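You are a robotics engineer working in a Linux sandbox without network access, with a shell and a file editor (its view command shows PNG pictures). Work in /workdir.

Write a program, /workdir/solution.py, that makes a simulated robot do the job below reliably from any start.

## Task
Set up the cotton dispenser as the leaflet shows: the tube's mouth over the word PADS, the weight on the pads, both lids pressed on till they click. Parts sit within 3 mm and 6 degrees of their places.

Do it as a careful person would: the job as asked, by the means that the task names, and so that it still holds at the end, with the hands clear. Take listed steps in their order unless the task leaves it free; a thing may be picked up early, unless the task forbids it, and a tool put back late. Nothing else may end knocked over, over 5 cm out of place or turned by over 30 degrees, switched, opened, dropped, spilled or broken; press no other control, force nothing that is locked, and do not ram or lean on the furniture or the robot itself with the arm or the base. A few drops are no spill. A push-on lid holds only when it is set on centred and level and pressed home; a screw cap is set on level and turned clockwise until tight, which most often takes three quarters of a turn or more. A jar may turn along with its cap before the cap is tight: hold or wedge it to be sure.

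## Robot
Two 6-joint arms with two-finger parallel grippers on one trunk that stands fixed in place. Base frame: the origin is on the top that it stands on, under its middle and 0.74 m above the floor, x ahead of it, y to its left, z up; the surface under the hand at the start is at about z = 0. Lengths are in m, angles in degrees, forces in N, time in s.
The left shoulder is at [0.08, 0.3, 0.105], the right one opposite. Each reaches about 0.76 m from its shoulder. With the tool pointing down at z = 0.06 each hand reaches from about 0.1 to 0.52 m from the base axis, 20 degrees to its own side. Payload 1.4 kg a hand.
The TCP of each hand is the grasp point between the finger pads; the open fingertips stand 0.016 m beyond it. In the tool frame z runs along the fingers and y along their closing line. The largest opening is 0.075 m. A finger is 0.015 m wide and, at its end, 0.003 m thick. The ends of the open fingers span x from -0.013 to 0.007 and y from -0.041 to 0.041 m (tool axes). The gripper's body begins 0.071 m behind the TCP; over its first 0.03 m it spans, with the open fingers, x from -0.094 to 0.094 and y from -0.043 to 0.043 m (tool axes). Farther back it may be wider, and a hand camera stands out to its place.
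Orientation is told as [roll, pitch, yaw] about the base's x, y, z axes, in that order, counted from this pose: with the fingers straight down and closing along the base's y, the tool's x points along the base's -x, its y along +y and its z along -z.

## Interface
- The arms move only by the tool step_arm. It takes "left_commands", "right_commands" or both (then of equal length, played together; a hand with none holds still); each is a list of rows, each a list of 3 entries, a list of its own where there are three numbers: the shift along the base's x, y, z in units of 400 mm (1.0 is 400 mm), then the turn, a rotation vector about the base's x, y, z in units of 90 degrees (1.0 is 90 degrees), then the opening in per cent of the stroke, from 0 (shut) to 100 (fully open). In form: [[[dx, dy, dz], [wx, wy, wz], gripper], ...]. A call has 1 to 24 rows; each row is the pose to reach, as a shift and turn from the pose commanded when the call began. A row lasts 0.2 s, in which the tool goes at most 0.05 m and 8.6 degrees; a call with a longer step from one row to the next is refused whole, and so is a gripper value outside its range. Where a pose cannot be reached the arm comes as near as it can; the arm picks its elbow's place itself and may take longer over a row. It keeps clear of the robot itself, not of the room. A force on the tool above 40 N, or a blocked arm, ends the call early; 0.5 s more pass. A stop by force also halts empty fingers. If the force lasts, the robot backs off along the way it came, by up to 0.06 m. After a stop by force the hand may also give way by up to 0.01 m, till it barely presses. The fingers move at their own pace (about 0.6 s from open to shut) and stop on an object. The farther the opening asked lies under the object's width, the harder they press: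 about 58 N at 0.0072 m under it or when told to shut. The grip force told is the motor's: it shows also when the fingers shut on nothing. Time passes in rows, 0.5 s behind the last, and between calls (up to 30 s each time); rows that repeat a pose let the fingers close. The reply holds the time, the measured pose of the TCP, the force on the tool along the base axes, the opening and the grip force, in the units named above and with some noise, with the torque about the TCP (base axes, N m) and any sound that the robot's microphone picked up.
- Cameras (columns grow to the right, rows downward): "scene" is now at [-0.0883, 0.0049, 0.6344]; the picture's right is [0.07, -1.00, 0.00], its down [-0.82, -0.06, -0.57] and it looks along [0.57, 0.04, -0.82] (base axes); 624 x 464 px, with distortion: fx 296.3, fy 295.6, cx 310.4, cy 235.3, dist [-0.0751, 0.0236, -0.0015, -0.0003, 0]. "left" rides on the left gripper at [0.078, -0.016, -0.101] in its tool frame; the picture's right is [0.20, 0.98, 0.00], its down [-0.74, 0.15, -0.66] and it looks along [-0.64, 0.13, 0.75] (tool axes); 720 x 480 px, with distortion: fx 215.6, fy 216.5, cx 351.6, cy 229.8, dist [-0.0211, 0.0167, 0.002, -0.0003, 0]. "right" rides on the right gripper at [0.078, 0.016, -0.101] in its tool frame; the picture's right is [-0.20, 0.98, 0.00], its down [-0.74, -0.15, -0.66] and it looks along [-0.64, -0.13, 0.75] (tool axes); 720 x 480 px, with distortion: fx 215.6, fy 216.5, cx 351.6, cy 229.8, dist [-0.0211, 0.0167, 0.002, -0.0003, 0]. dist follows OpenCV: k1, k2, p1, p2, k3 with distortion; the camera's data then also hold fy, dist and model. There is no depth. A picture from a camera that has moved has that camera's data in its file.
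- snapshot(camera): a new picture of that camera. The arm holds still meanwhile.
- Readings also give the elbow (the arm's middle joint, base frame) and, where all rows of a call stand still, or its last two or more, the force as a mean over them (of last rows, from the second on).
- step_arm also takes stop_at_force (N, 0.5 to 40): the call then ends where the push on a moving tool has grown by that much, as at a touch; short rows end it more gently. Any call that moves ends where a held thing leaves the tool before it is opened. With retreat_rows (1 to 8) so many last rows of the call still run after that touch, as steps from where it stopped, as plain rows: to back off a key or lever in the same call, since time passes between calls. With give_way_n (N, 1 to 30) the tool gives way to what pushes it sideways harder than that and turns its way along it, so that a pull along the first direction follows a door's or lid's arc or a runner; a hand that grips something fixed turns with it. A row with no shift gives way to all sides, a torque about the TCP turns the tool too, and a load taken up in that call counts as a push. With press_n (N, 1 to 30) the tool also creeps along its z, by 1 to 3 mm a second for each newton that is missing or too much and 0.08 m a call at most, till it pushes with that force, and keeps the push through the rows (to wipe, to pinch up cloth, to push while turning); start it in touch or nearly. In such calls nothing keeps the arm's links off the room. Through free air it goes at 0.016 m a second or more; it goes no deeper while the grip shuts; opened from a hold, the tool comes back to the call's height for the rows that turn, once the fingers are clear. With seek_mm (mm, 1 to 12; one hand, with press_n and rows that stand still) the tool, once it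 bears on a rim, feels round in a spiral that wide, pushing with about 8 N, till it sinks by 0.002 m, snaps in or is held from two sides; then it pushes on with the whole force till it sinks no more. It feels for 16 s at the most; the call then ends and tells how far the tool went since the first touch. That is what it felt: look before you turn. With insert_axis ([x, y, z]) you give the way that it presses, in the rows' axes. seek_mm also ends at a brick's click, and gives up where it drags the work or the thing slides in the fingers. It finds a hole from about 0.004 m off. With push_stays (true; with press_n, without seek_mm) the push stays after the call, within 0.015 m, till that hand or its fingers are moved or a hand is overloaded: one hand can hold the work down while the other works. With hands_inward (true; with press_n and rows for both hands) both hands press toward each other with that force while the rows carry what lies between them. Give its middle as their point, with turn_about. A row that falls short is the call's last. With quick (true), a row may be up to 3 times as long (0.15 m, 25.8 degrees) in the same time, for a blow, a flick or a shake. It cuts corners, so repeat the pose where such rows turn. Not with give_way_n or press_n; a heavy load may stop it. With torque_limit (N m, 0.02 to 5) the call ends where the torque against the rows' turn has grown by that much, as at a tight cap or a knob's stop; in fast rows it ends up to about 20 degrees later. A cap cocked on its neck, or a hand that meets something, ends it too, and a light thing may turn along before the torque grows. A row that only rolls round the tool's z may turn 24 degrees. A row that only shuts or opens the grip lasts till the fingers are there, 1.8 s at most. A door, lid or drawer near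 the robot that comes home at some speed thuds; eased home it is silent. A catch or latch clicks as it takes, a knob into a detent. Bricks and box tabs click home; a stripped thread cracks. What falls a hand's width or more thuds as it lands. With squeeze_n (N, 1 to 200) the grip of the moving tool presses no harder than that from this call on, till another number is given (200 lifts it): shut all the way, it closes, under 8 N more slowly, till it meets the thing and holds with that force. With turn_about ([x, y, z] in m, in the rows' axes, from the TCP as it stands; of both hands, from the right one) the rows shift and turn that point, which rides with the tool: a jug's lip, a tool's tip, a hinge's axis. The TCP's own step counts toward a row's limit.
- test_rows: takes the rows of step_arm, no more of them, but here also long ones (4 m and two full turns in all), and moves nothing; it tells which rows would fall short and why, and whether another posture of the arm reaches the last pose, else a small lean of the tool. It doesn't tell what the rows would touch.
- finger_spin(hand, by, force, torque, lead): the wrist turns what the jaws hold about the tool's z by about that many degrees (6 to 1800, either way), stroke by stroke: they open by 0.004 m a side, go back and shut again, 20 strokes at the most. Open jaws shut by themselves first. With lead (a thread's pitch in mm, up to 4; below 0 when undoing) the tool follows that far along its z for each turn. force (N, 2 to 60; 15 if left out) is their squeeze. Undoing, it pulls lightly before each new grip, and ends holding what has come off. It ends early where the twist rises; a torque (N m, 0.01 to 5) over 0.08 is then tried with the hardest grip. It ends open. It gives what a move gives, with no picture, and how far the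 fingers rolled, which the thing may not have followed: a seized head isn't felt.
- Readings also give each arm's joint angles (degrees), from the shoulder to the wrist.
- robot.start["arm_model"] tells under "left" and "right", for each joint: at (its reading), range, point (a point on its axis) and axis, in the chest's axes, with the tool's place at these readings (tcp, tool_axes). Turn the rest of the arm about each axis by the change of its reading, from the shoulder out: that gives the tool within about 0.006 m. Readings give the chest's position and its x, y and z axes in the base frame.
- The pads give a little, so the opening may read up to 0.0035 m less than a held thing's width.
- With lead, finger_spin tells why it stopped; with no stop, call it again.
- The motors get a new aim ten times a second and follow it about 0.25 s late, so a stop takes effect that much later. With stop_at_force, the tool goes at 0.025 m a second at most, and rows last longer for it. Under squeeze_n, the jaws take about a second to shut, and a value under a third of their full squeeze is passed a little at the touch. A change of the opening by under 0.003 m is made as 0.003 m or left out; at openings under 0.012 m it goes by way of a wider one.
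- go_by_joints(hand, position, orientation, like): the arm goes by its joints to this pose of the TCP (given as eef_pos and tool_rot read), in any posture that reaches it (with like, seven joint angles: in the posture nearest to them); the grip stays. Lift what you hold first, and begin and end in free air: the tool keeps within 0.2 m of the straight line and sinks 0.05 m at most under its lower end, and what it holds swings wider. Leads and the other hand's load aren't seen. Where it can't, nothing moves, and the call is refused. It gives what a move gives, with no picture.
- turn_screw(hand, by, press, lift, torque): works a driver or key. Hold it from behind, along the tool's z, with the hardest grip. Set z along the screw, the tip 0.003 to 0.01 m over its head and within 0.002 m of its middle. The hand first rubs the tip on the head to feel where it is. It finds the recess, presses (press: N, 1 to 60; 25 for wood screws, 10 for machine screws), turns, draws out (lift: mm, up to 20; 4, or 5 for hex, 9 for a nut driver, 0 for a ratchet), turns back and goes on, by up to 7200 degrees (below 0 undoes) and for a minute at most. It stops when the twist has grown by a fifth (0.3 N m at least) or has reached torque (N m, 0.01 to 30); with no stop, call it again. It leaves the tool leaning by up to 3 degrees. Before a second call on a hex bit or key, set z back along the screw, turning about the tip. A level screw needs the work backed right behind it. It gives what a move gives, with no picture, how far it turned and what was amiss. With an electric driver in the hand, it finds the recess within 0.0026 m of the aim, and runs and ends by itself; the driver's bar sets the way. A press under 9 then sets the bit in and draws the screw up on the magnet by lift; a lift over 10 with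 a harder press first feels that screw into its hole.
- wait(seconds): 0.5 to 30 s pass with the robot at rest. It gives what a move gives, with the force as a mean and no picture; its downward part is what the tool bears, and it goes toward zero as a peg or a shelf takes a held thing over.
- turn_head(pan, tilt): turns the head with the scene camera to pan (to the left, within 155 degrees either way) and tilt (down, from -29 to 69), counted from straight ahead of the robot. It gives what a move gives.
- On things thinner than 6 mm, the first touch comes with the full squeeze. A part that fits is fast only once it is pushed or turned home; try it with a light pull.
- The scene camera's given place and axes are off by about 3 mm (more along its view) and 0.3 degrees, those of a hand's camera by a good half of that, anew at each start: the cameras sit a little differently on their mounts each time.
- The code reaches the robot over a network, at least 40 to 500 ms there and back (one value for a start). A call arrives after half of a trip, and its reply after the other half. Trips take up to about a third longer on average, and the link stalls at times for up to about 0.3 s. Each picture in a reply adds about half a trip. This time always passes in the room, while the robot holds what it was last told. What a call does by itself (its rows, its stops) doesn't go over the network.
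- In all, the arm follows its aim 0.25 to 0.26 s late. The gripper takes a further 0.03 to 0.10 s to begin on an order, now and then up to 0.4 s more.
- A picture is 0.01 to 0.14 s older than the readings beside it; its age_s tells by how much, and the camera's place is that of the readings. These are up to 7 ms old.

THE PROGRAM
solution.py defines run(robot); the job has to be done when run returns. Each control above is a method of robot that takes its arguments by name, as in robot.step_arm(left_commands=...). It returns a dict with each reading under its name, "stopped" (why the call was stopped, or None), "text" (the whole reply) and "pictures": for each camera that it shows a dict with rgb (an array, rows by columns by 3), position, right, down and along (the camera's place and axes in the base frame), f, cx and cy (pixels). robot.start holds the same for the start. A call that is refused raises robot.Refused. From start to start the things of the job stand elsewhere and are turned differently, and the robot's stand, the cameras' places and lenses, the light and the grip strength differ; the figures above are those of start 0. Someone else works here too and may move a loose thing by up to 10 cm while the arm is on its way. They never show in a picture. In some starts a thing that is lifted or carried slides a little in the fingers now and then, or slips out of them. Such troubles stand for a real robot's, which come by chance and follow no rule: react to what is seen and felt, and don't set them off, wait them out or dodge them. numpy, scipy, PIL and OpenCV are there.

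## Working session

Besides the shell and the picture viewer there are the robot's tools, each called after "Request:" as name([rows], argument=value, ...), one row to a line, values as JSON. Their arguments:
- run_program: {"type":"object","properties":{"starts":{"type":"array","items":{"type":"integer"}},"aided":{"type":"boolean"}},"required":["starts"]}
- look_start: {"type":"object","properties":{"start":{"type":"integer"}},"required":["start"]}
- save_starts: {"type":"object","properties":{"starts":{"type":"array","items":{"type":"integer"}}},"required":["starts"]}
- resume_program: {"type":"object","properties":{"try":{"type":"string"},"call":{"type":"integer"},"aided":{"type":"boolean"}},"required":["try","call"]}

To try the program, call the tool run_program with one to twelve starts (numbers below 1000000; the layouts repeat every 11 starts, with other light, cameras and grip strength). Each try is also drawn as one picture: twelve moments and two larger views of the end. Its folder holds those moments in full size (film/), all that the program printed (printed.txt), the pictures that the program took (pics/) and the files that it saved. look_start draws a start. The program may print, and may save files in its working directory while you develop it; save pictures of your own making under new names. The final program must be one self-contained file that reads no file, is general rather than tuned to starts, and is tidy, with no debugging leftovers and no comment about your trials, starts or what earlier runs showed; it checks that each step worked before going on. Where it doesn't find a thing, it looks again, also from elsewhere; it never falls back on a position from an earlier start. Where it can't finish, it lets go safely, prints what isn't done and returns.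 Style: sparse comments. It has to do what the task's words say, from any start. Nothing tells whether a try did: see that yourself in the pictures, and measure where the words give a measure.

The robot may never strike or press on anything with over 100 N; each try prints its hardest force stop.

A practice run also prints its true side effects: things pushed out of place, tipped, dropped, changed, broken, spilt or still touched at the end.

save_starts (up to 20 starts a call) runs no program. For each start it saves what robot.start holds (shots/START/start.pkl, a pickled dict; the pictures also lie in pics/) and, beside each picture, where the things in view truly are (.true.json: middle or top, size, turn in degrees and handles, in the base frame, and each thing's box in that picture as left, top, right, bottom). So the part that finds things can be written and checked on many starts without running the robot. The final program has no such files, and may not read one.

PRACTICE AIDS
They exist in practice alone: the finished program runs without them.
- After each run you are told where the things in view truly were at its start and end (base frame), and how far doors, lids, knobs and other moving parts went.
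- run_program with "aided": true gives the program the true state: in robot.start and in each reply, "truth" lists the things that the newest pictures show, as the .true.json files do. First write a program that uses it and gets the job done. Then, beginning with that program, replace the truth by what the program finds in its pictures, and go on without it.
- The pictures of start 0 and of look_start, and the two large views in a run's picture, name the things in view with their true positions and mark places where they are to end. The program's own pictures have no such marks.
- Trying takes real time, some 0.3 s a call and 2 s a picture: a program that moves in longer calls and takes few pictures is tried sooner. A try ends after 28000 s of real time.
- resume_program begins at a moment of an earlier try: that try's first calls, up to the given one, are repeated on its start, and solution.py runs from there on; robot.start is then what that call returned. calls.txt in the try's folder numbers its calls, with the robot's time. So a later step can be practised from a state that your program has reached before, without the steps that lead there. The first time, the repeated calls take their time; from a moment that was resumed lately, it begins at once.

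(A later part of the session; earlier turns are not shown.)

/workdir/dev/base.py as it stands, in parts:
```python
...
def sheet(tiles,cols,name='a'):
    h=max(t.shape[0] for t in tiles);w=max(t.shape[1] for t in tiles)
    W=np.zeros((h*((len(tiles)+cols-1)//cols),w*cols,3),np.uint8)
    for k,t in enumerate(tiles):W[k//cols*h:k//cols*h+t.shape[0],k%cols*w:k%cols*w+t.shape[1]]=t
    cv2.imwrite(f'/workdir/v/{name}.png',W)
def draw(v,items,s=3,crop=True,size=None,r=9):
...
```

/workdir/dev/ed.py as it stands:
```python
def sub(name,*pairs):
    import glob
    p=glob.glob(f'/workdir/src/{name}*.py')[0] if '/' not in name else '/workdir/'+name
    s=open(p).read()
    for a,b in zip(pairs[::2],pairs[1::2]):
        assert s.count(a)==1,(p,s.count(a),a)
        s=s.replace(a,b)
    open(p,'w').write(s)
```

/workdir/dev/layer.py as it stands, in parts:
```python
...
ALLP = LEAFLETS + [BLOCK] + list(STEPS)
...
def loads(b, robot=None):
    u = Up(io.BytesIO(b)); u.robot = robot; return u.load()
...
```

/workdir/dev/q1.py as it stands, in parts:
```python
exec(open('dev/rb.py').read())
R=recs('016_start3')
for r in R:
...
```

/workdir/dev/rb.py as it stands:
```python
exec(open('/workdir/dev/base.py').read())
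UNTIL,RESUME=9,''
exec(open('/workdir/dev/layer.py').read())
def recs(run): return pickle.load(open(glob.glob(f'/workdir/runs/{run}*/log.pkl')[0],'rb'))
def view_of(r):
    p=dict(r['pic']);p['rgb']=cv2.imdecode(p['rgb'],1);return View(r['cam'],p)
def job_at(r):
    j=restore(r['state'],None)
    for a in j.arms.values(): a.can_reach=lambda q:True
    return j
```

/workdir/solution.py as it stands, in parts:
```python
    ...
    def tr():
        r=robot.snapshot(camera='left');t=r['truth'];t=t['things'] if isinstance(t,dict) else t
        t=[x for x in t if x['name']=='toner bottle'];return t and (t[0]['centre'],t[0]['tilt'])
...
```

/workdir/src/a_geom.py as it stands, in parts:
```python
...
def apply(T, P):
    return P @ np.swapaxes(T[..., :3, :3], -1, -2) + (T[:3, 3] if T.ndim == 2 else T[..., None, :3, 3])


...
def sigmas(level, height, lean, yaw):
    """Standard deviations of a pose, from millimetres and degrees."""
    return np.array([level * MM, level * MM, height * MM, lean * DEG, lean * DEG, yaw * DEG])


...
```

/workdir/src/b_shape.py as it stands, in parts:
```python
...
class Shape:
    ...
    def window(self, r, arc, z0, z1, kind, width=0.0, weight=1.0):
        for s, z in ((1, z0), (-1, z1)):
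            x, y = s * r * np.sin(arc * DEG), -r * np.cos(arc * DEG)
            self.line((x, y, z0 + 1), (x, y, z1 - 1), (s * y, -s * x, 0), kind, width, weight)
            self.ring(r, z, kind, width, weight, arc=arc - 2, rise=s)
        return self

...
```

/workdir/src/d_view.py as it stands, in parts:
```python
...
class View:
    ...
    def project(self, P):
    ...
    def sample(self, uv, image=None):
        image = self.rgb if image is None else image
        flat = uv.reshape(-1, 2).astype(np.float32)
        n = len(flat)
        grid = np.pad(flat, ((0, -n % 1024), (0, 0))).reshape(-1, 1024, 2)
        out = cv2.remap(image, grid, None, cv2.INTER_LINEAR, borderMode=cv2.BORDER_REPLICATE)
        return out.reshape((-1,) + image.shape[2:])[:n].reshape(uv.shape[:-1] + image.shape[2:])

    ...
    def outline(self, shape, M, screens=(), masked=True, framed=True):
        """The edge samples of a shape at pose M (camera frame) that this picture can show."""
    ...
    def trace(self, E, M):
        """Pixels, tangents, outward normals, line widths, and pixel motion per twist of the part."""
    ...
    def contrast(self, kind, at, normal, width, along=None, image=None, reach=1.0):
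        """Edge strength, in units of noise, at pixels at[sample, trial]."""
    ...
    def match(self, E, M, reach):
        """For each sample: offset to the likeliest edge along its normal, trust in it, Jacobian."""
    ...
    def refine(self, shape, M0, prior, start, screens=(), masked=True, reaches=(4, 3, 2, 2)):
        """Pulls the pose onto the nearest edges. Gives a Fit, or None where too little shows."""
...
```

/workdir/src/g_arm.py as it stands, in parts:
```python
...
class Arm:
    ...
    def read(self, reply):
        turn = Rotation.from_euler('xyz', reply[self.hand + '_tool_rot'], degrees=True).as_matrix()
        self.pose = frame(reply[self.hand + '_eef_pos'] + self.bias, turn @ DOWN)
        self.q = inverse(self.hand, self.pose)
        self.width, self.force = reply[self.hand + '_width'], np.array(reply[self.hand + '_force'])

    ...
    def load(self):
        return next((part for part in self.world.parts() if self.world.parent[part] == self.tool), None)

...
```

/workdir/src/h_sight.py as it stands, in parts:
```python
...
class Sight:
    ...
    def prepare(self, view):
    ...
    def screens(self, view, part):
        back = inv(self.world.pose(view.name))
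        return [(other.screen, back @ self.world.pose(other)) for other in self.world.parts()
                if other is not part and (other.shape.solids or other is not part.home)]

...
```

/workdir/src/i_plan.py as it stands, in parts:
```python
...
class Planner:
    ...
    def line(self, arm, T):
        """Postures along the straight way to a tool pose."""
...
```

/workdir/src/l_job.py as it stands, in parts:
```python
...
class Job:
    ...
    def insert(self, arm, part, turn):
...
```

View /workdir/v/a.png

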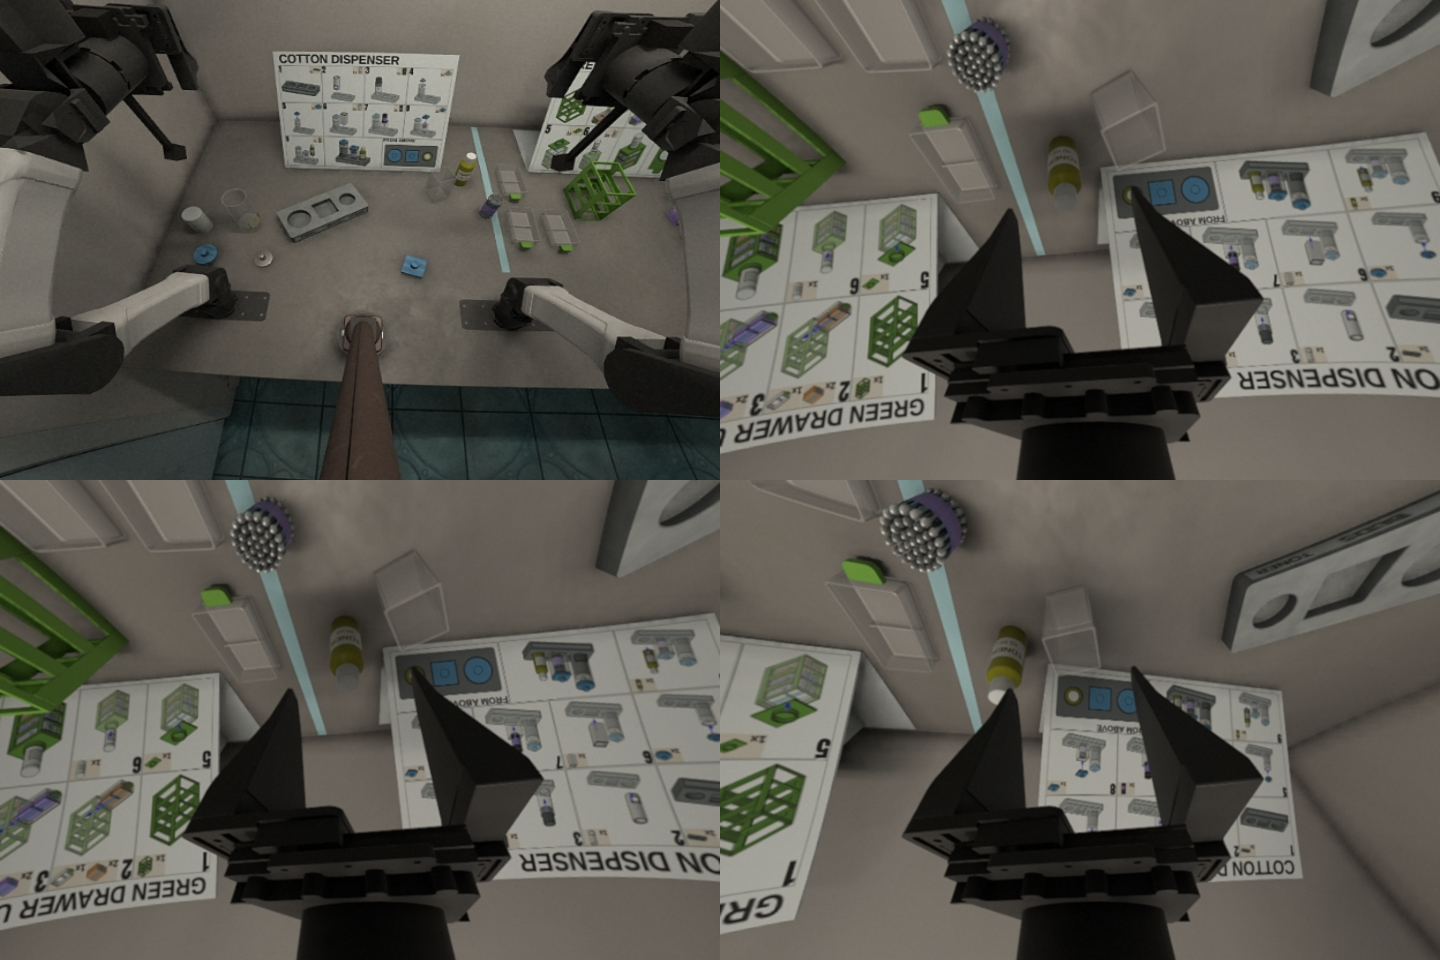

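```bash
cd /workdir && nproc && cat dev/base.py && ls runs/*/log.pkl && cat > dev/q2.py <<'E'
exec(open('dev/rb.py').read())
tiles=[]
for run in ('016_start1','016_start2','016_start3'):
    R=recs(run);P={r['n']:r for r in R if r['kind']=='pic'}
    for o in R:
        if o['kind']=='obs' and ALLP[o['part']] is TONER and o['res'] and P[o['n']]['cam']!='scene' and np.linalg.norm(o['after'][:3,3])<0.25:
            r=P[o['n']];v=view_of(r);M=o['after']
            a=np.arange(-100,100,1.)*DEG;z=np.arange(90,0,-.25)*MM
            X=np.stack(np.broadcast_arrays(18.7*MM*np.sin(a),-18.7*MM*np.cos(a),z[:,None]),-1)
            im=v.sample(v.project(apply(M,X)));im=np.clip(im*160/v.level,0,255).astype(np.uint8)[...,::-1].copy()
            for zz in (28,56,63): cv2.line(im,(0,int((90-zz)*4)),(15,int((90-zz)*4)),(0,255,255))
            for aa in (-68.6,68.6): cv2.line(im,(int(100+aa),300),(int(100+aa),330),(0,255,255))
            cv2.putText(im,run[-1]+':%d'%o['n'],(3,14),0,.5,(0,255,0));tiles.append(im)
sheet(tiles[:14],7)
E
python dev/q2.py
```

```text
2
import pickle,sys,time,glob,json
for f in sorted(glob.glob('/workdir/src/*.py')): exec(compile(open(f).read(),f,'exec'))
np.set_printoptions(precision=2,suppress=True,linewidth=170)
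TN={'dispenser block':BLOCK,'pad tube':TUBE,'cotton pad stack':PADS,'steel weight':WEIGHT,'round bamboo lid':ROUND_LID,'square bud jar':JAR,'cotton bud sheaf':BUDS,'square bamboo lid':SQUARE_LID,'toner bottle':TONER,'dispenser leaflet':LEAFLETS[0]}
def shot_truth(s):
    T={}
    for c in ('scene','left','right'):
        for t in json.load(open(f'/workdir/shots/{s}/pics/000_{c}.true.json'))['things']:
            if t['name'] in TN: T[TN[t['name']]]=upright(*t['centre'][:2],0,t['yaw']*DEG)
    return T
def sheet(tiles,cols,name='a'):
    h=max(t.shape[0] for t in tiles);w=max(t.shape[1] for t in tiles)
    W=np.zeros((h*((len(tiles)+cols-1)//cols),w*cols,3),np.uint8)
    for k,t in enumerate(tiles):W[k//cols*h:k//cols*h+t.shape[0],k%cols*w:k%cols*w+t.shape[1]]=t
    cv2.imwrite(f'/workdir/v/{name}.png',W)
def draw(v,items,s=3,crop=True,size=None,r=9):
    im=np.clip(v.rgb[...,::-1]*110/v.level,0,255).astype(np.uint8)
    im[v.covered>0,2]=im[v.covered>0,2]//2+50
    A=np.vstack([v.project(apply(M,v.outline(sh,M,masked=False)[:,:3])) for sh,M in items]+[np.zeros((0,2))])
    if crop and len(A): lo=np.maximum(A.min(0)-12,0).astype(int);hi=np.minimum(A.max(0)+12,v.size).astype(int)
    else: lo=v.size*0;hi=v.size
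    if size: s=size/(hi-lo).max()
    im=cv2.resize(im[lo[1]:hi[1],lo[0]:hi[0]],None,fx=s,fy=s,interpolation=cv2.INTER_CUBIC)
    for u in A[:len(A)*(r>0)]: cv2.circle(im,tuple(np.round(((u-lo+.5)*s-.5)*8).astype(int)),r,(0,255,255),-1,cv2.LINE_AA,3)
    return im
def scatter(x,y,bad,s=None,size=520):
    im=np.full((size,size,3),255,np.uint8);lo=np.array([x.min(),y.min()]);hi=np.array([x.max(),y.max()])
    for i in range(len(x)):
        u=(np.array([x[i],y[i]])-lo)/(hi-lo)*(size-60)+40
        cv2.circle(im,(int(u[0]),size-int(u[1])),int(3 if s is None else s[i]),(0,0,255) if bad[i] else (0,160,0),-1)
    for t in np.linspace(0,1,6):
        v=lo+(hi-lo)*t;k=int(t*(size-60)+40)
        cv2.putText(im,'%.3g'%v[0],(k-15,size-10),0,.35,0);cv2.putText(im,'%.3g'%v[1],(0,size-k),0,.35,0)
    return im
runs/003_start0/log.pkl
runs/004_start0/log.pkl
runs/005_start0/log.pkl
runs/005_start2/log.pkl
runs/006_start0/log.pkl
runs/008_start0/log.pkl
runs/009_start0/log.pkl
runs/010_start0/log.pkl
runs/011_start0/log.pkl
runs/015_start0/log.pkl
runs/016_start1/log.pkl
runs/016_start2/log.pkl
runs/016_start3/log.pkl
```

View /workdir/v/a.png

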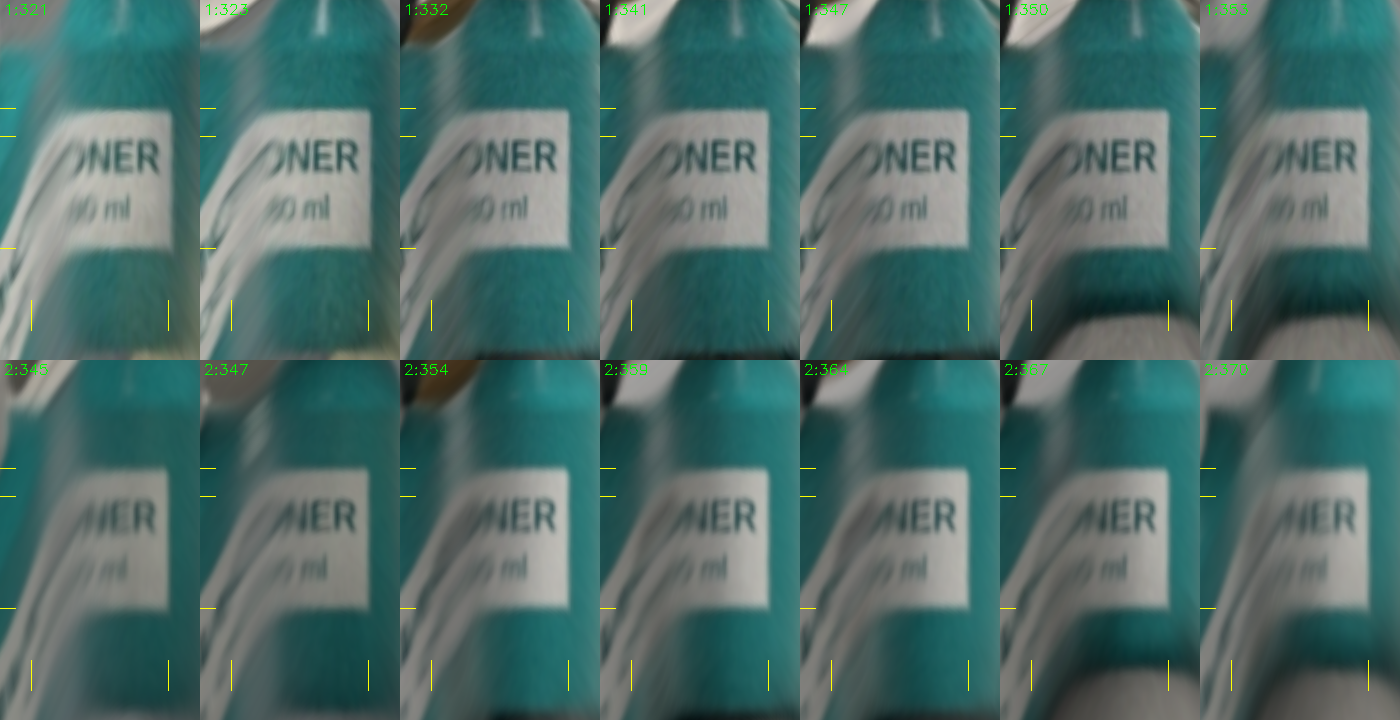

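```bash
cd /workdir && python - <<'E'
import sys; sys.path.insert(0,'dev')
from ed import sub
sub('c_','window(18.7, 68.6, 28, 56, TEAL)','window(18.7, 68.6, 28, 62.3, TEAL)')
E
cat > dev/audit.py <<'E'
# audit.py runs parts : per edge group residuals and contrasts
exec(open('dev/rb.py').read())
from collections import defaultdict
S=defaultdict(list);Q=defaultdict(list)
for run in sorted(glob.glob('runs/'+sys.argv[1]+'*')):
    R=recs(run[5:]+'/../'+run[5:]) if 0 else pickle.load(open(run+'/log.pkl','rb'))
    for r in R:
        if r['kind']!='pic' or r['cam']=='scene': continue
        O=[o for o in R if o['kind']=='obs' and o['n']==r['n'] and o['res'] and ALLP[o['part']].name.startswith(tuple(sys.argv[2].split(','))) and np.linalg.norm(o['after'][:3,3])<0.3]
        if not O: continue
        j=job_at(r);v=j.sight.prepare(view_of(r))
        for o in O:
            p=ALLP[o['part']];M=o['after'];sc=j.sight.screens(v,p)
            f=v.refine(p.shape,M,np.diag(sigmas(1,1,.5,2)**2),M,sc)
            if not f: continue
            Q[p.name].append(f.quality);M=f.pose
            E=v.outline(p.shape,M,sc);uv,al,no,wi,J=v.trace(E,M)
            K=E.copy();off,tr,Jn=v.match(K,M,3)
            g=np.einsum('ni,ni->n',Jn[:,:3],E[:,6:9]);gm=np.linalg.norm(Jn[:,:3],axis=1)
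            c=v.contrast(E[:,9],uv[:,None],no,wi,al)[:,0]
            eye=inv(M)[:3,3];near=(E[:,:2]*eye[:2]).sum(1)>0
            rad=np.abs(E[:,:2]).max(1) if p.period==90*DEG else np.hypot(*E[:,:2].T)
            rad=np.where(np.hypot(*E[:,:2].T)<.009,np.hypot(*E[:,:2].T),rad)
            for i in range(len(E)):
                vert=abs(E[i,5])>1e-6
                S[p.name,round(rad[i]/MM,1),-1 if vert else round(E[i,2]/MM,1),'' if vert else 'near' if near[i] else 'far',int(E[i,9])].append((off[i]/gm[i]/MM,tr[i],c[i],off[i]))
for k in Q: print(k,len(Q[k]),np.percentile(Q[k],[0,10,50,90]))
for k in sorted(S):
    A=np.array(S[k])
    if len(A)>40:
        ok=A[:,1]>.5
        print('%-10s r%5.1f z%6.1f %-4s k%d'%k,'n%5d'%len(A),'trust %.2f'%A[:,1].mean(),'off mm',np.percentile(A[ok,0],[25,50,75]) if ok.any() else '','c',np.percentile(A[:,2],[10,50,90]).round(1))
E
time python dev/audit.py 016 round,square,toner,bud,pad,weight,jar,tube
```

```text
jar 61 [0.36 0.41 0.57 0.73]
tube 73 [0.48 0.51 0.58 0.68]
pad stack 19 [0.48 0.53 0.69 0.78]
weight 20 [0.52 0.57 0.66 0.78]
round lid 23 [0.49 0.51 0.74 0.79]
bud sheaf 19 [0.47 0.57 0.68 0.71]
square lid 38 [0.49 0.53 0.63 0.72]
toner 28 [0.43 0.48 0.64 0.7 ]
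bud sheaf  r 17.2 z  -1.0      k2 n  362 trust 0.85 off mm [-0.13 -0.03  0.07] c [ 1.3  6.4 10.6]
bud sheaf  r 17.2 z  22.5 near k2 n  293 trust 0.82 off mm [-0.1   0.02  0.13] c [-4.1  6.8 12.7]
bud sheaf  r 17.2 z  51.7 near k2 n  272 trust 0.84 off mm [-0.02  0.04  0.15] c [ 0.5  7.1 12.6]
jar        r 20.6 z   6.5 far  k0 n  304 trust 0.87 off mm [-0.44 -0.14  0.06] c [ 1.9  5.1 10.2]
jar        r 20.6 z   6.5 near k0 n  300 trust 0.89 off mm [-0.34 -0.08  0.15] c [ 2.   5.9 12.9]
jar        r 22.6 z  88.0 far  k4 n  502 trust 0.71 off mm [-0.11  0.    0.1 ] c [ 0.   3.7 10.9]
jar        r 22.6 z  88.0 near k4 n  789 trust 0.86 off mm [-0.06  0.01  0.08] c [ 2.   6.2 11.1]
jar        r 23.2 z  -1.0      k0 n 1757 trust 0.79 off mm [-0.39 -0.04  0.19] c [-5.1  5.9 15.6]
pad stack  r 22.4 z  -1.0      k6 n  522 trust 0.91 off mm [-0.12  0.    0.15] c [ 2.4  8.  21. ]
pad stack  r 22.4 z   2.3 near k6 n  313 trust 0.82 off mm [-0.1   0.04  0.18] c [ 1.1  5.7 14.6]
pad stack  r 22.4 z  65.3 far  k6 n  287 trust 0.96 off mm [-0.15  0.01  0.1 ] c [ 4.1 22.5 43.3]
pad stack  r 22.4 z  65.3 near k0 n  199 trust 0.85 off mm [-0.09  0.01  0.08] c [ 1.9  6.7 17.6]
round lid  r  8.2 z  -1.0      k6 n   96 trust 0.84 off mm [0.33 0.56 0.78] c [1.2 3.7 8.7]
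round lid  r  8.2 z  15.2 near k6 n  176 trust 0.92 off mm [0.19 0.29 0.44] c [ 2.2  9.1 14.3]
round lid  r  8.2 z  27.4 far  k0 n   91 trust 0.34 off mm [0.2  0.43 0.67] c [-11.5  -1.9   6.5]
round lid  r  8.2 z  27.4 near k0 n  159 trust 0.71 off mm [-0.15  0.1   0.4 ] c [-0.9  4.5 10.9]
round lid  r 26.8 z  -1.0      k1 n  138 trust 0.96 off mm [-0.03  0.07  0.18] c [ 4.3  9.5 14.3]
round lid  r 26.8 z   7.5 near k1 n  573 trust 0.96 off mm [-0.2  -0.07  0.03] c [ 4.3  7.7 10.9]
round lid  r 26.8 z  15.2 far  k1 n  481 trust 0.87 off mm [-0.09 -0.01  0.06] c [ 1.5  8.2 13. ]
round lid  r 26.8 z  15.2 near k0 n  377 trust 0.88 off mm [-0.05  0.02  0.09] c [-0.3 10.9 18.5]
round lid  r 26.8 z  15.2 near k1 n  166 trust 0.96 off mm [0.01 0.11 0.21] c [ 4.2  9.8 13.9]
square lid r  8.2 z  -1.0      k6 n  112 trust 0.86 off mm [0.36 0.62 0.95] c [1.3 3.  8.6]
square lid r  8.2 z  15.2 near k6 n  264 trust 0.86 off mm [0.11 0.4  0.8 ] c [ 0.8  4.7 12.5]
square lid r  8.2 z  27.4 far  k0 n   89 trust 0.20 off mm [-0.95  0.27  0.61] c [-7.5 -2.5  1.6]
square lid r  8.2 z  27.4 far  k1 n  106 trust 0.22 off mm [0.33 0.43 0.5 ] c [-0.9  0.5  5.4]
square lid r  8.2 z  27.4 near k0 n  223 trust 0.63 off mm [-0.02  0.37  0.54] c [-0.9  2.   9. ]
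square lid r 19.5 z   0.0 near k1 n  369 trust 0.90 off mm [-1.11 -0.09  0.43] c [1.8 4.8 6. ]
square lid r 23.9 z   8.0 near k1 n  205 trust 0.87 off mm [-0.37 -0.21 -0.04] c [ 2.3  5.6 10.1]
square lid r 23.9 z   8.0 near k6 n  192 trust 0.96 off mm [-0.24 -0.11 -0.01] c [ 3.6  8.1 10.5]
square lid r 23.9 z  15.2 far  k1 n  715 trust 0.80 off mm [-0.14 -0.03  0.05] c [ 0.9  7.2 12.2]
square lid r 23.9 z  15.2 near k0 n  550 trust 0.93 off mm [-0.02  0.05  0.11] c [ 3.5  9.2 16.5]
square lid r 23.9 z  15.2 near k1 n  554 trust 0.96 off mm [-0.02  0.05  0.14] c [ 3.5  8.7 13.2]
toner      r 11.8 z  -1.0      k6 n  129 trust 0.94 off mm [0.01 0.21 0.36] c [ 2.3 14.  40.6]
toner      r 11.8 z  86.8 near k6 n  184 trust 0.99 off mm [-0.    0.07  0.13] c [12.6 22.1 50.6]
toner      r 11.8 z 106.0 far  k6 n  144 trust 0.95 off mm [-0.12  0.03  0.22] c [ 2.8 17.7 37.3]
toner      r 11.8 z 106.0 near k0 n  102 trust 0.77 off mm [0.2  0.52 0.71] c [-4.9  1.8 13.9]
toner      r 11.9 z  86.8 near k6 n   59 trust 0.97 off mm [-0.03  0.03  0.08] c [16.3 21.6 51.7]
toner      r 11.9 z 106.0 far  k6 n   86 trust 0.97 off mm [-0.19 -0.02  0.17] c [ 4.8 19.5 36. ]
toner      r 11.9 z 106.0 near k0 n   48 trust 0.66 off mm [0.19 0.35 0.69] c [-7.4 -1.2 15.1]
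toner      r 18.6 z  -1.0      k3 n  992 trust 0.79 off mm [-0.21 -0.02  0.09] c [ 0.3  6.3 18.4]
toner      r 18.6 z   2.3 near k3 n  322 trust 0.94 off mm [-0.06  0.01  0.09] c [ 3.6  6.8 18.6]
toner      r 18.7 z  -1.0      k3 n  224 trust 0.88 off mm [-0.05 -0.01  0.05] c [ 1.   9.1 25.1]
toner      r 18.7 z  28.0 near k3 n  236 trust 0.78 off mm [-0.15 -0.06  0.01] c [-0.2  7.  19.8]
toner      r 18.7 z  62.3 near k3 n  235 trust 0.87 off mm [-0.29 -0.22 -0.14] c [ 0.2  8.2 21.2]
tube       r 24.3 z  18.1 far  k0 n  352 trust 0.65 off mm [-0.46 -0.16  0.07] c [-0.5  2.7  5.3]
tube       r 24.3 z  18.1 near k0 n  633 trust 0.88 off mm [-0.5   0.76  1.18] c [-0.7  3.6  8.8]
tube       r 24.4 z  18.1 far  k0 n  374 trust 0.71 off mm [-0.53 -0.2   0.09] c [0.8 3.2 5.4]
tube       r 24.4 z  18.1 near k0 n  745 trust 0.85 off mm [-0.29  0.82  1.21] c [-0.3  3.7  7.8]
tube       r 25.4 z 118.2 far  k4 n  630 trust 0.66 off mm [-0.1   0.04  0.23] c [-0.   4.2  8.3]
tube       r 25.4 z 118.2 near k4 n 1169 trust 0.89 off mm [-0.09  0.    0.1 ] c [ 1.   6.8 11.2]
tube       r 26.9 z  -1.0      k0 n   50 trust 0.85 off mm [-0.32 -0.03  0.11] c [ 1.8  7.4 14.2]
tube       r 27.0 z  -1.0      k0 n 3556 trust 0.82 off mm [-0.33 -0.02  0.11] c [-2.   8.  18.1]
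tube       r 27.0 z  -1.0      k5 n  870 trust 0.84 off mm [0.01 0.18 0.95] c [0.  4.5 9.1]
tube       r 27.0 z  18.7 near k5 n  717 trust 0.98 off mm [0.   0.04 0.09] c [ 5.8  9.2 13.4]
tube       r 27.0 z  44.6 near k5 n  717 trust 0.97 off mm [-0.03  0.03  0.18] c [ 5.1  9.4 13.8]
weight     r  6.6 z  23.0 far  k6 n   51 trust 0.96 off mm [0.05 0.17 1.72] c [ 1.   9.  36.1]
weight     r  6.6 z  23.0 near k0 n   97 trust 0.72 off mm [-0.61 -0.19  0.04] c [-1.2  4.6 12.2]
weight     r 22.4 z   7.3 far  k6 n  291 trust 0.89 off mm [-0.08  0.04  0.2 ] c [ 1.7  7.1 15.7]
weight     r 22.4 z   7.3 near k6 n  459 trust 0.96 off mm [-0.09  0.01  0.09] c [ 3.6 11.5 25.7]
real	0m12.226s
user	0m12.259s
sys	0m0.168s
```

```bash
cd /workdir && grep "^\[21[0-9]\|^\[22[0-2]" runs/016_start1/out.txt | grep "square lid\|lower\|grip" | sed 's/  */ /g' | cut -c1-150; cat > dev/q3.py <<'E'
exec(open('dev/rb.py').read())
R=recs('016_start1');T=[]
for n in (225,232,293):
    r=next(r for r in R if r['kind']=='pic' and r['n']>=n);n=r['n'];j=job_at(r);v=j.sight.prepare(view_of(r))
    print(n,loads(r['truth'])[SQUARE_LID])
    o=[o for o in R if o['kind']=='obs' and o['n']==n and ALLP[o['part']] is SQUARE_LID][0]
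    T+=[draw(v,[(SQUARE_LID.shape,o[k])],size=450,r=rr)[::-1,::-1] for k,rr in (('after',0),('before',8),('after',8))]
sheet(T,3)
E
python dev/q3.py
```

```text
[210 363] grip (0.04,) width 40.0 0.1
[216 374] obs left square lid True q0.75 s4 n116 q0.75 s2 n116 d [-2.5 1. 2.1 0. -0.1 0.2] err [ 4.4 2. -0. ] -0.2
[218 377] obs left square lid True q0.71 s3 n106 q0.72 s1 n106 d [-1. -0. 0.5 -0.1 -0.1 -0.1] err [ 4.3 2. -0. ] -0.3
[219 379] lower rest [-1.05 -1.19 -0.81 0.6 0.11 -0.01]
[221 382] grip (0, 40) width 16.4 34.1
[222 384] == insert square lid real 503s
225 {'name': 'square bamboo lid', 'centre': [0.369, 0.11, 0.131], 'size': [0.048, 0.048, 0.028], 'yaw': -14.0, 'tilt': 1, 'foot_top_z': [0.116, 0.145], 'n': 225}
232 {'name': 'square bamboo lid', 'centre': [0.367, 0.111, 0.123], 'size': [0.048, 0.048, 0.028], 'yaw': -14.0, 'tilt': 6, 'foot_top_z': [0.106, 0.14], 'n': 232}
294 {'name': 'square bamboo lid', 'centre': [0.369, 0.108, 0.129], 'size': [0.048, 0.048, 0.028], 'yaw': -14.0, 'tilt': 1, 'foot_top_z': [0.114, 0.143], 'n': 294}
```

View /workdir/v/a.png

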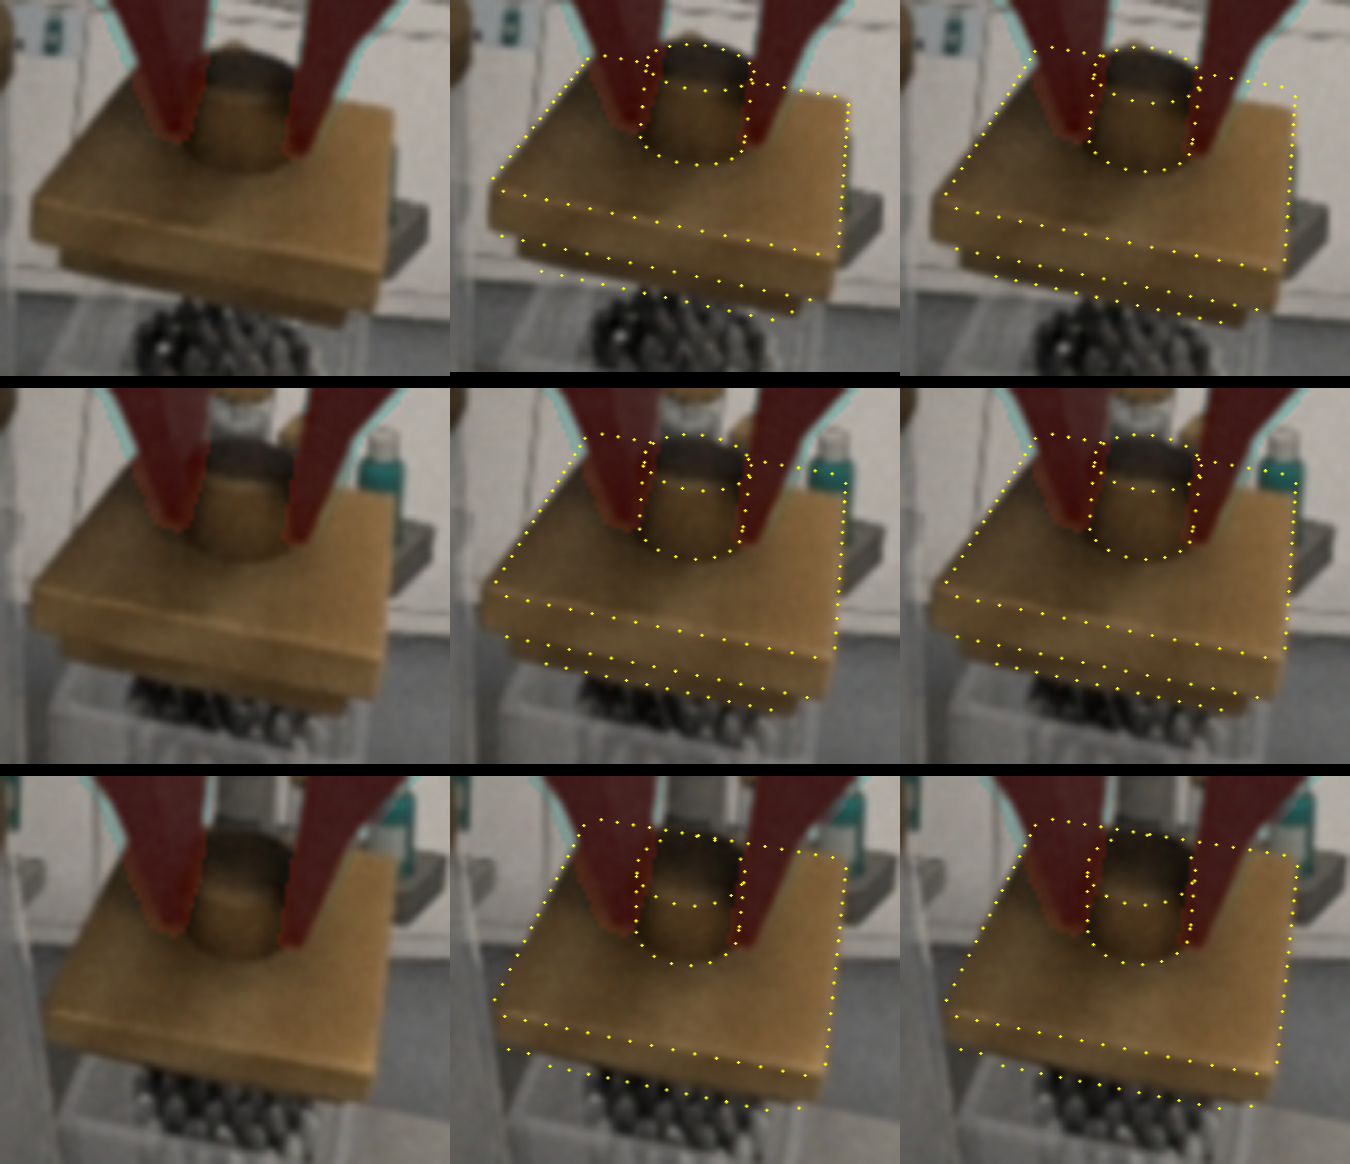

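```bash
cd /workdir && cat > dev/q3.py <<'E'
exec(open('dev/rb.py').read())
T=[];C=[]
for run in ('016_start1','016_start2','016_start3'):
    R=recs(run);P={r['n']:r for r in R if r['kind']=='pic'}
    for o in R:
        if o['kind']=='obs' and ALLP[o['part']] in LIDS and P[o['n']]['cam']!='scene' and o['fits'] and o['fits'][0]:
            M=o['fits'][0][0];eye=inv(M)[:3,3];C.append((ALLP[o['part']].name,np.degrees(np.arctan2(eye[2],np.hypot(*eye[:2]))),run,o['n'],M,P[o['n']],ALLP[o['part']]))
for nm in ('round lid','square lid'):
    c=sorted([c for c in C if c[0]==nm],key=lambda c:c[1]);print([(round(x[1]),x[2][-1],x[3]) for x in c])
    for x in [c[0],c[len(c)//3]] if nm[0]=='r' else [x for x in c if (x[2][-1],x[3]) in (('1',218),('1',225))]:
        j=job_at(x[5]);v=j.sight.prepare(view_of(x[5]));v.level*=.6
        T+=[draw(v,[(x[6].shape,x[4])],size=640,r=rr)[::-1,::-1] for rr in (0,10)]
sheet([t[-400:] for t in T],2)
E
python dev/q3.py
```

```text
[(44, '3', 154), (45, '3', 157), (45, '3', 144), (45, '3', 160), (47, '2', 230), (47, '2', 224), (47, '2', 218), (47, '2', 213), (47, '2', 208), (48, '1', 112), (48, '2', 199), (48, '1', 122), (49, '1', 129), (49, '1', 126), (52, '3', 167), (52, '3', 142), (53, '3', 163), (54, '2', 197), (55, '1', 110), (55, '2', 237), (55, '1', 136), (55, '2', 233), (57, '1', 132)]
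[(34, '1', 225), (36, '1', 218), (40, '1', 269), (40, '1', 230), (40, '1', 237), (40, '1', 232), (40, '1', 241), (40, '1', 257), (40, '1', 264), (40, '1', 246), (40, '1', 255), (40, '1', 259), (40, '1', 248), (40, '1', 239), (40, '1', 250), (42, '1', 216), (47, '3', 264), (47, '3', 272), (47, '3', 258), (47, '3', 267), (47, '2', 326), (47, '2', 323), (48, '2', 321), (48, '1', 302), (48, '1', 294), (48, '1', 297), (48, '3', 248), (48, '1', 283), (49, '2', 312), (52, '3', 279), (54, '2', 310), (55, '3', 246), (55, '1', 281), (56, '2', 329), (56, '1', 309), (56, '1', 305), (56, '3', 275), (59, '2', 333)]
```

View /workdir/v/a.png

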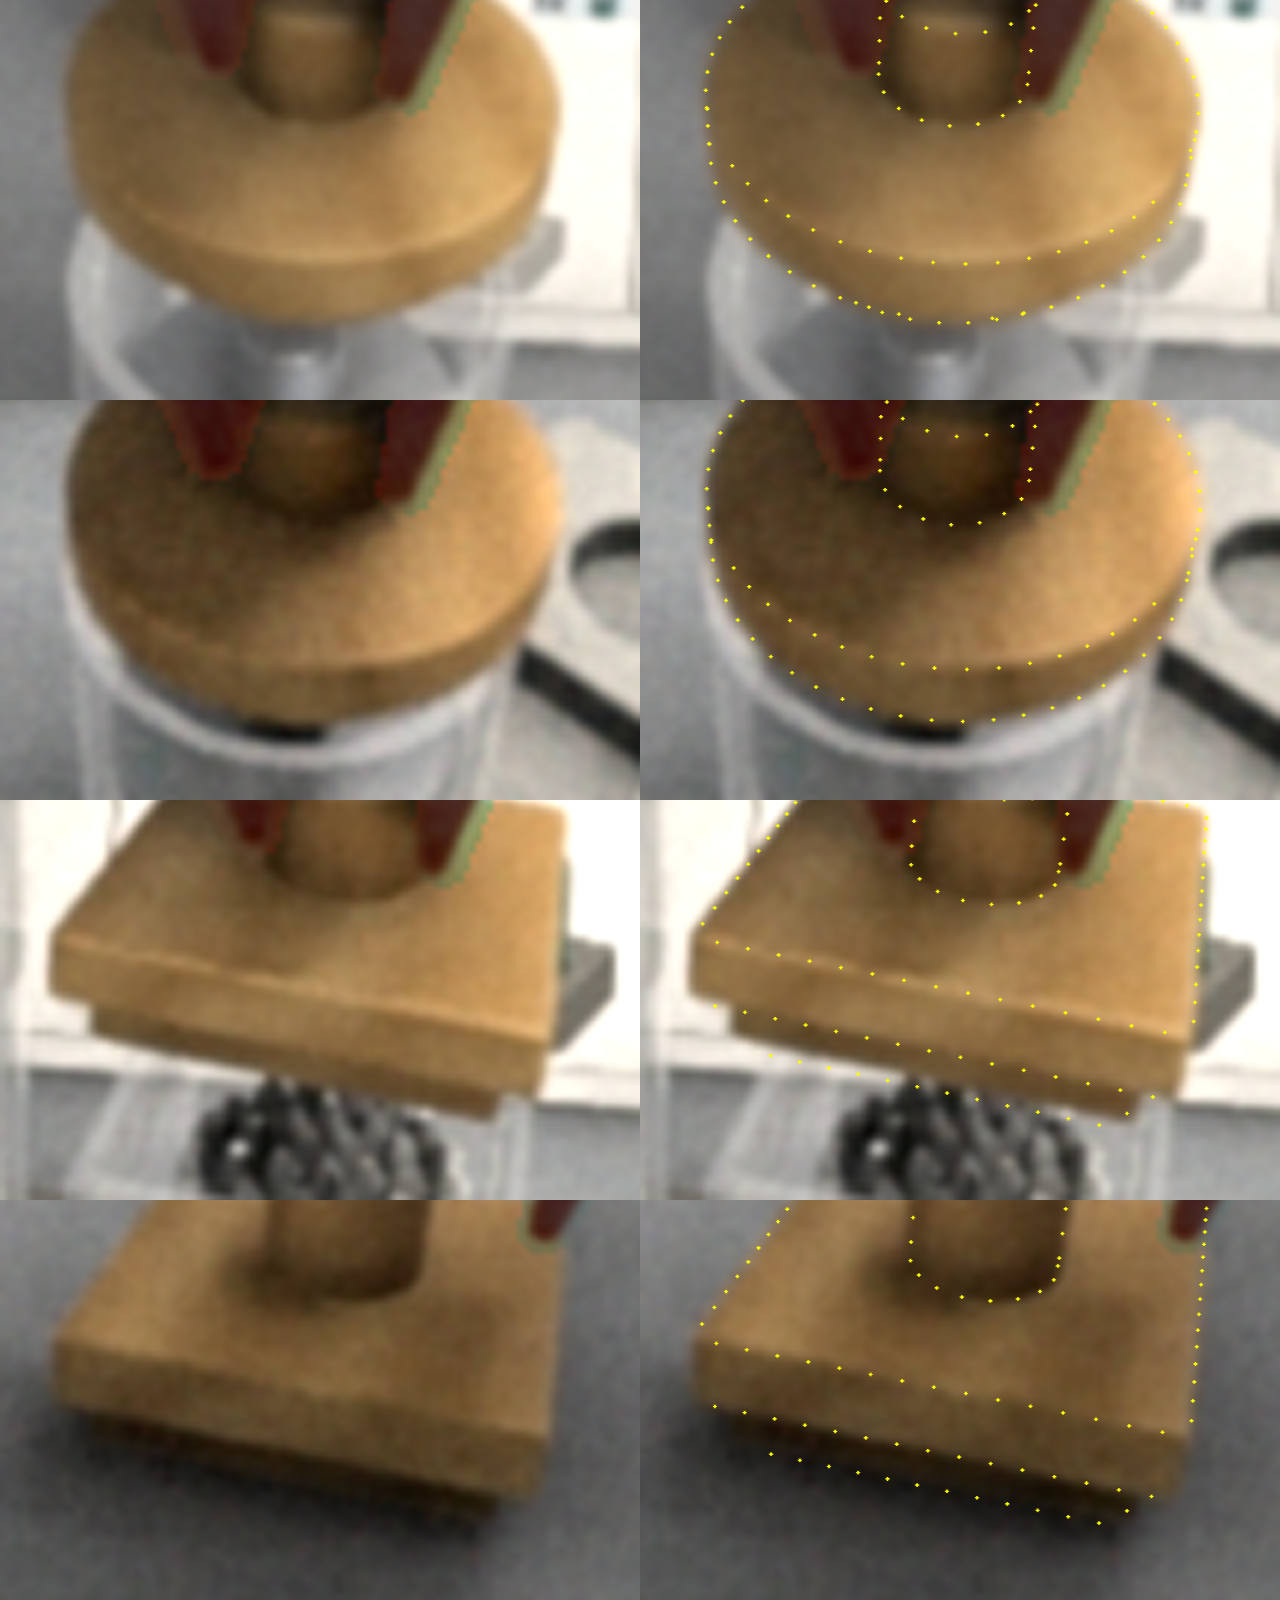

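```bash
cd /workdir && cat > dev/q3.py <<'E'
exec(open('dev/rb.py').read())
R=recs('016_start1');P={r['n']:r for r in R if r['kind']=='pic'}
r=P[225];j=job_at(r);v=j.sight.prepare(view_of(r));o=[o for o in R if o['kind']=='obs' and o['n']==225 and ALLP[o['part']] is SQUARE_LID][0]
M=o['fits'][0][0];E=v.outline(SQUARE_LID.shape,M);off,tr,J=v.match(E,M,2);uv,al,no,wi,_=v.trace(E,M);c=v.contrast(E[:,9],uv[:,None],no,wi,al)[:,0]
print(v.noise,v.level)
print(np.c_[E[:,:3]/MM,E[:,9],off,tr,c][::3].round(1))
for run in ('016_start1','016_start2','016_start3'):
  N=[]
  for r in recs(run):
    if r['kind']=='pic' and r['cam']=='left':
        v=view_of(r);g=v.rgb.mean(2);d=np.abs(g[:,2:]-g[:,:-2]);b=cv2.blur(d,(15,15))[(g>np.percentile(g,35))[:,2:]]
        N.append((v.noise,1.25*np.percentile(b,15),v.level))
  print(run,np.percentile(N,[0,50,100],axis=0).T)
E
python dev/q3.py
```

```text
1.9501895141601562 111.66666412353516
[[  3.   -7.6  15.2   6.    0.9   1.    4.6]
 [  8.2  -0.8  15.2   6.   -0.    0.9   5. ]
 [  4.3   7.   15.2   6.   -0.2   1.   11.2]
 [ -8.2  -0.8  27.4   1.   -2.2   0.   -0.7]
 [  7.3  -3.7  27.4   0.    1.5   0.7  -0.4]
 [  6.5   4.9  27.4   0.    0.4   0.3   1.4]
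 [ -9.2 -23.9  15.2   1.   -1.2   0.6   2.1]
 [  0.  -23.9  15.2   1.    0.2   0.8   3.8]
 [  9.2 -23.9  15.2   1.   -0.5   0.9   3.8]
 [ 18.3 -23.9  15.2   1.    0.2   0.9   5.3]
 [-23.9  21.4  15.2   1.   -0.    1.    9.9]
 [-15.3  23.9  15.2   1.    0.1   1.   10.3]
 [ -6.1  23.9  15.2   1.   -0.3   1.   10.9]
 [  3.1  23.9  15.2   1.    0.    1.   11.7]
 [ 12.2  23.9  15.2   1.   -0.1   1.   10.3]
 [ 21.4  23.9  15.2   1.    0.1   1.   10.5]
 [ 23.9 -15.3  15.2   0.    1.3   0.9   0.3]
 [ 23.9  -6.1  15.2   0.    1.4   0.5  -2.8]
 [ 23.9   3.1  15.2   0.    1.1   1.    3.3]
 [ 23.9  12.2  15.2   0.    0.7   1.   10.3]
 [ 23.9  21.4  15.2   0.    0.7   1.   11.7]
 [ 23.9 -15.3   8.    6.   -0.9   0.8   3. ]
 [ 23.9  -6.1   8.    6.   -0.6   1.    9.1]
 [ 23.9   3.1   8.    6.   -0.8   0.9   3.9]
 [ 23.9  12.2   8.    6.   -0.4   1.    6.9]
 [ 23.9  21.4   8.    1.   -0.5   1.    6.3]
 [ 19.5 -13.9   0.    1.   -2.2   0.    2.2]
 [ 19.5  -4.6   0.    1.   -2.    0.9   2.9]
 [ 19.5   4.6   0.    1.   -1.9   0.9   3.2]
 [ 19.5  13.9   0.    1.   -1.6   0.9   3.3]]
016_start1 [[  1.7    1.95   2.06]
 [  1.42   1.45   1.49]
 [ 83.   107.33 117.  ]]
016_start2 [[  1.5    1.77   1.87]
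 [  1.27   1.32   1.35]
 [ 71.33  86.67 102.  ]]
016_start3 [[  1.59   1.95   2.25]
 [  1.35   1.41   1.49]
 [122.33 144.17 168.67]]
```

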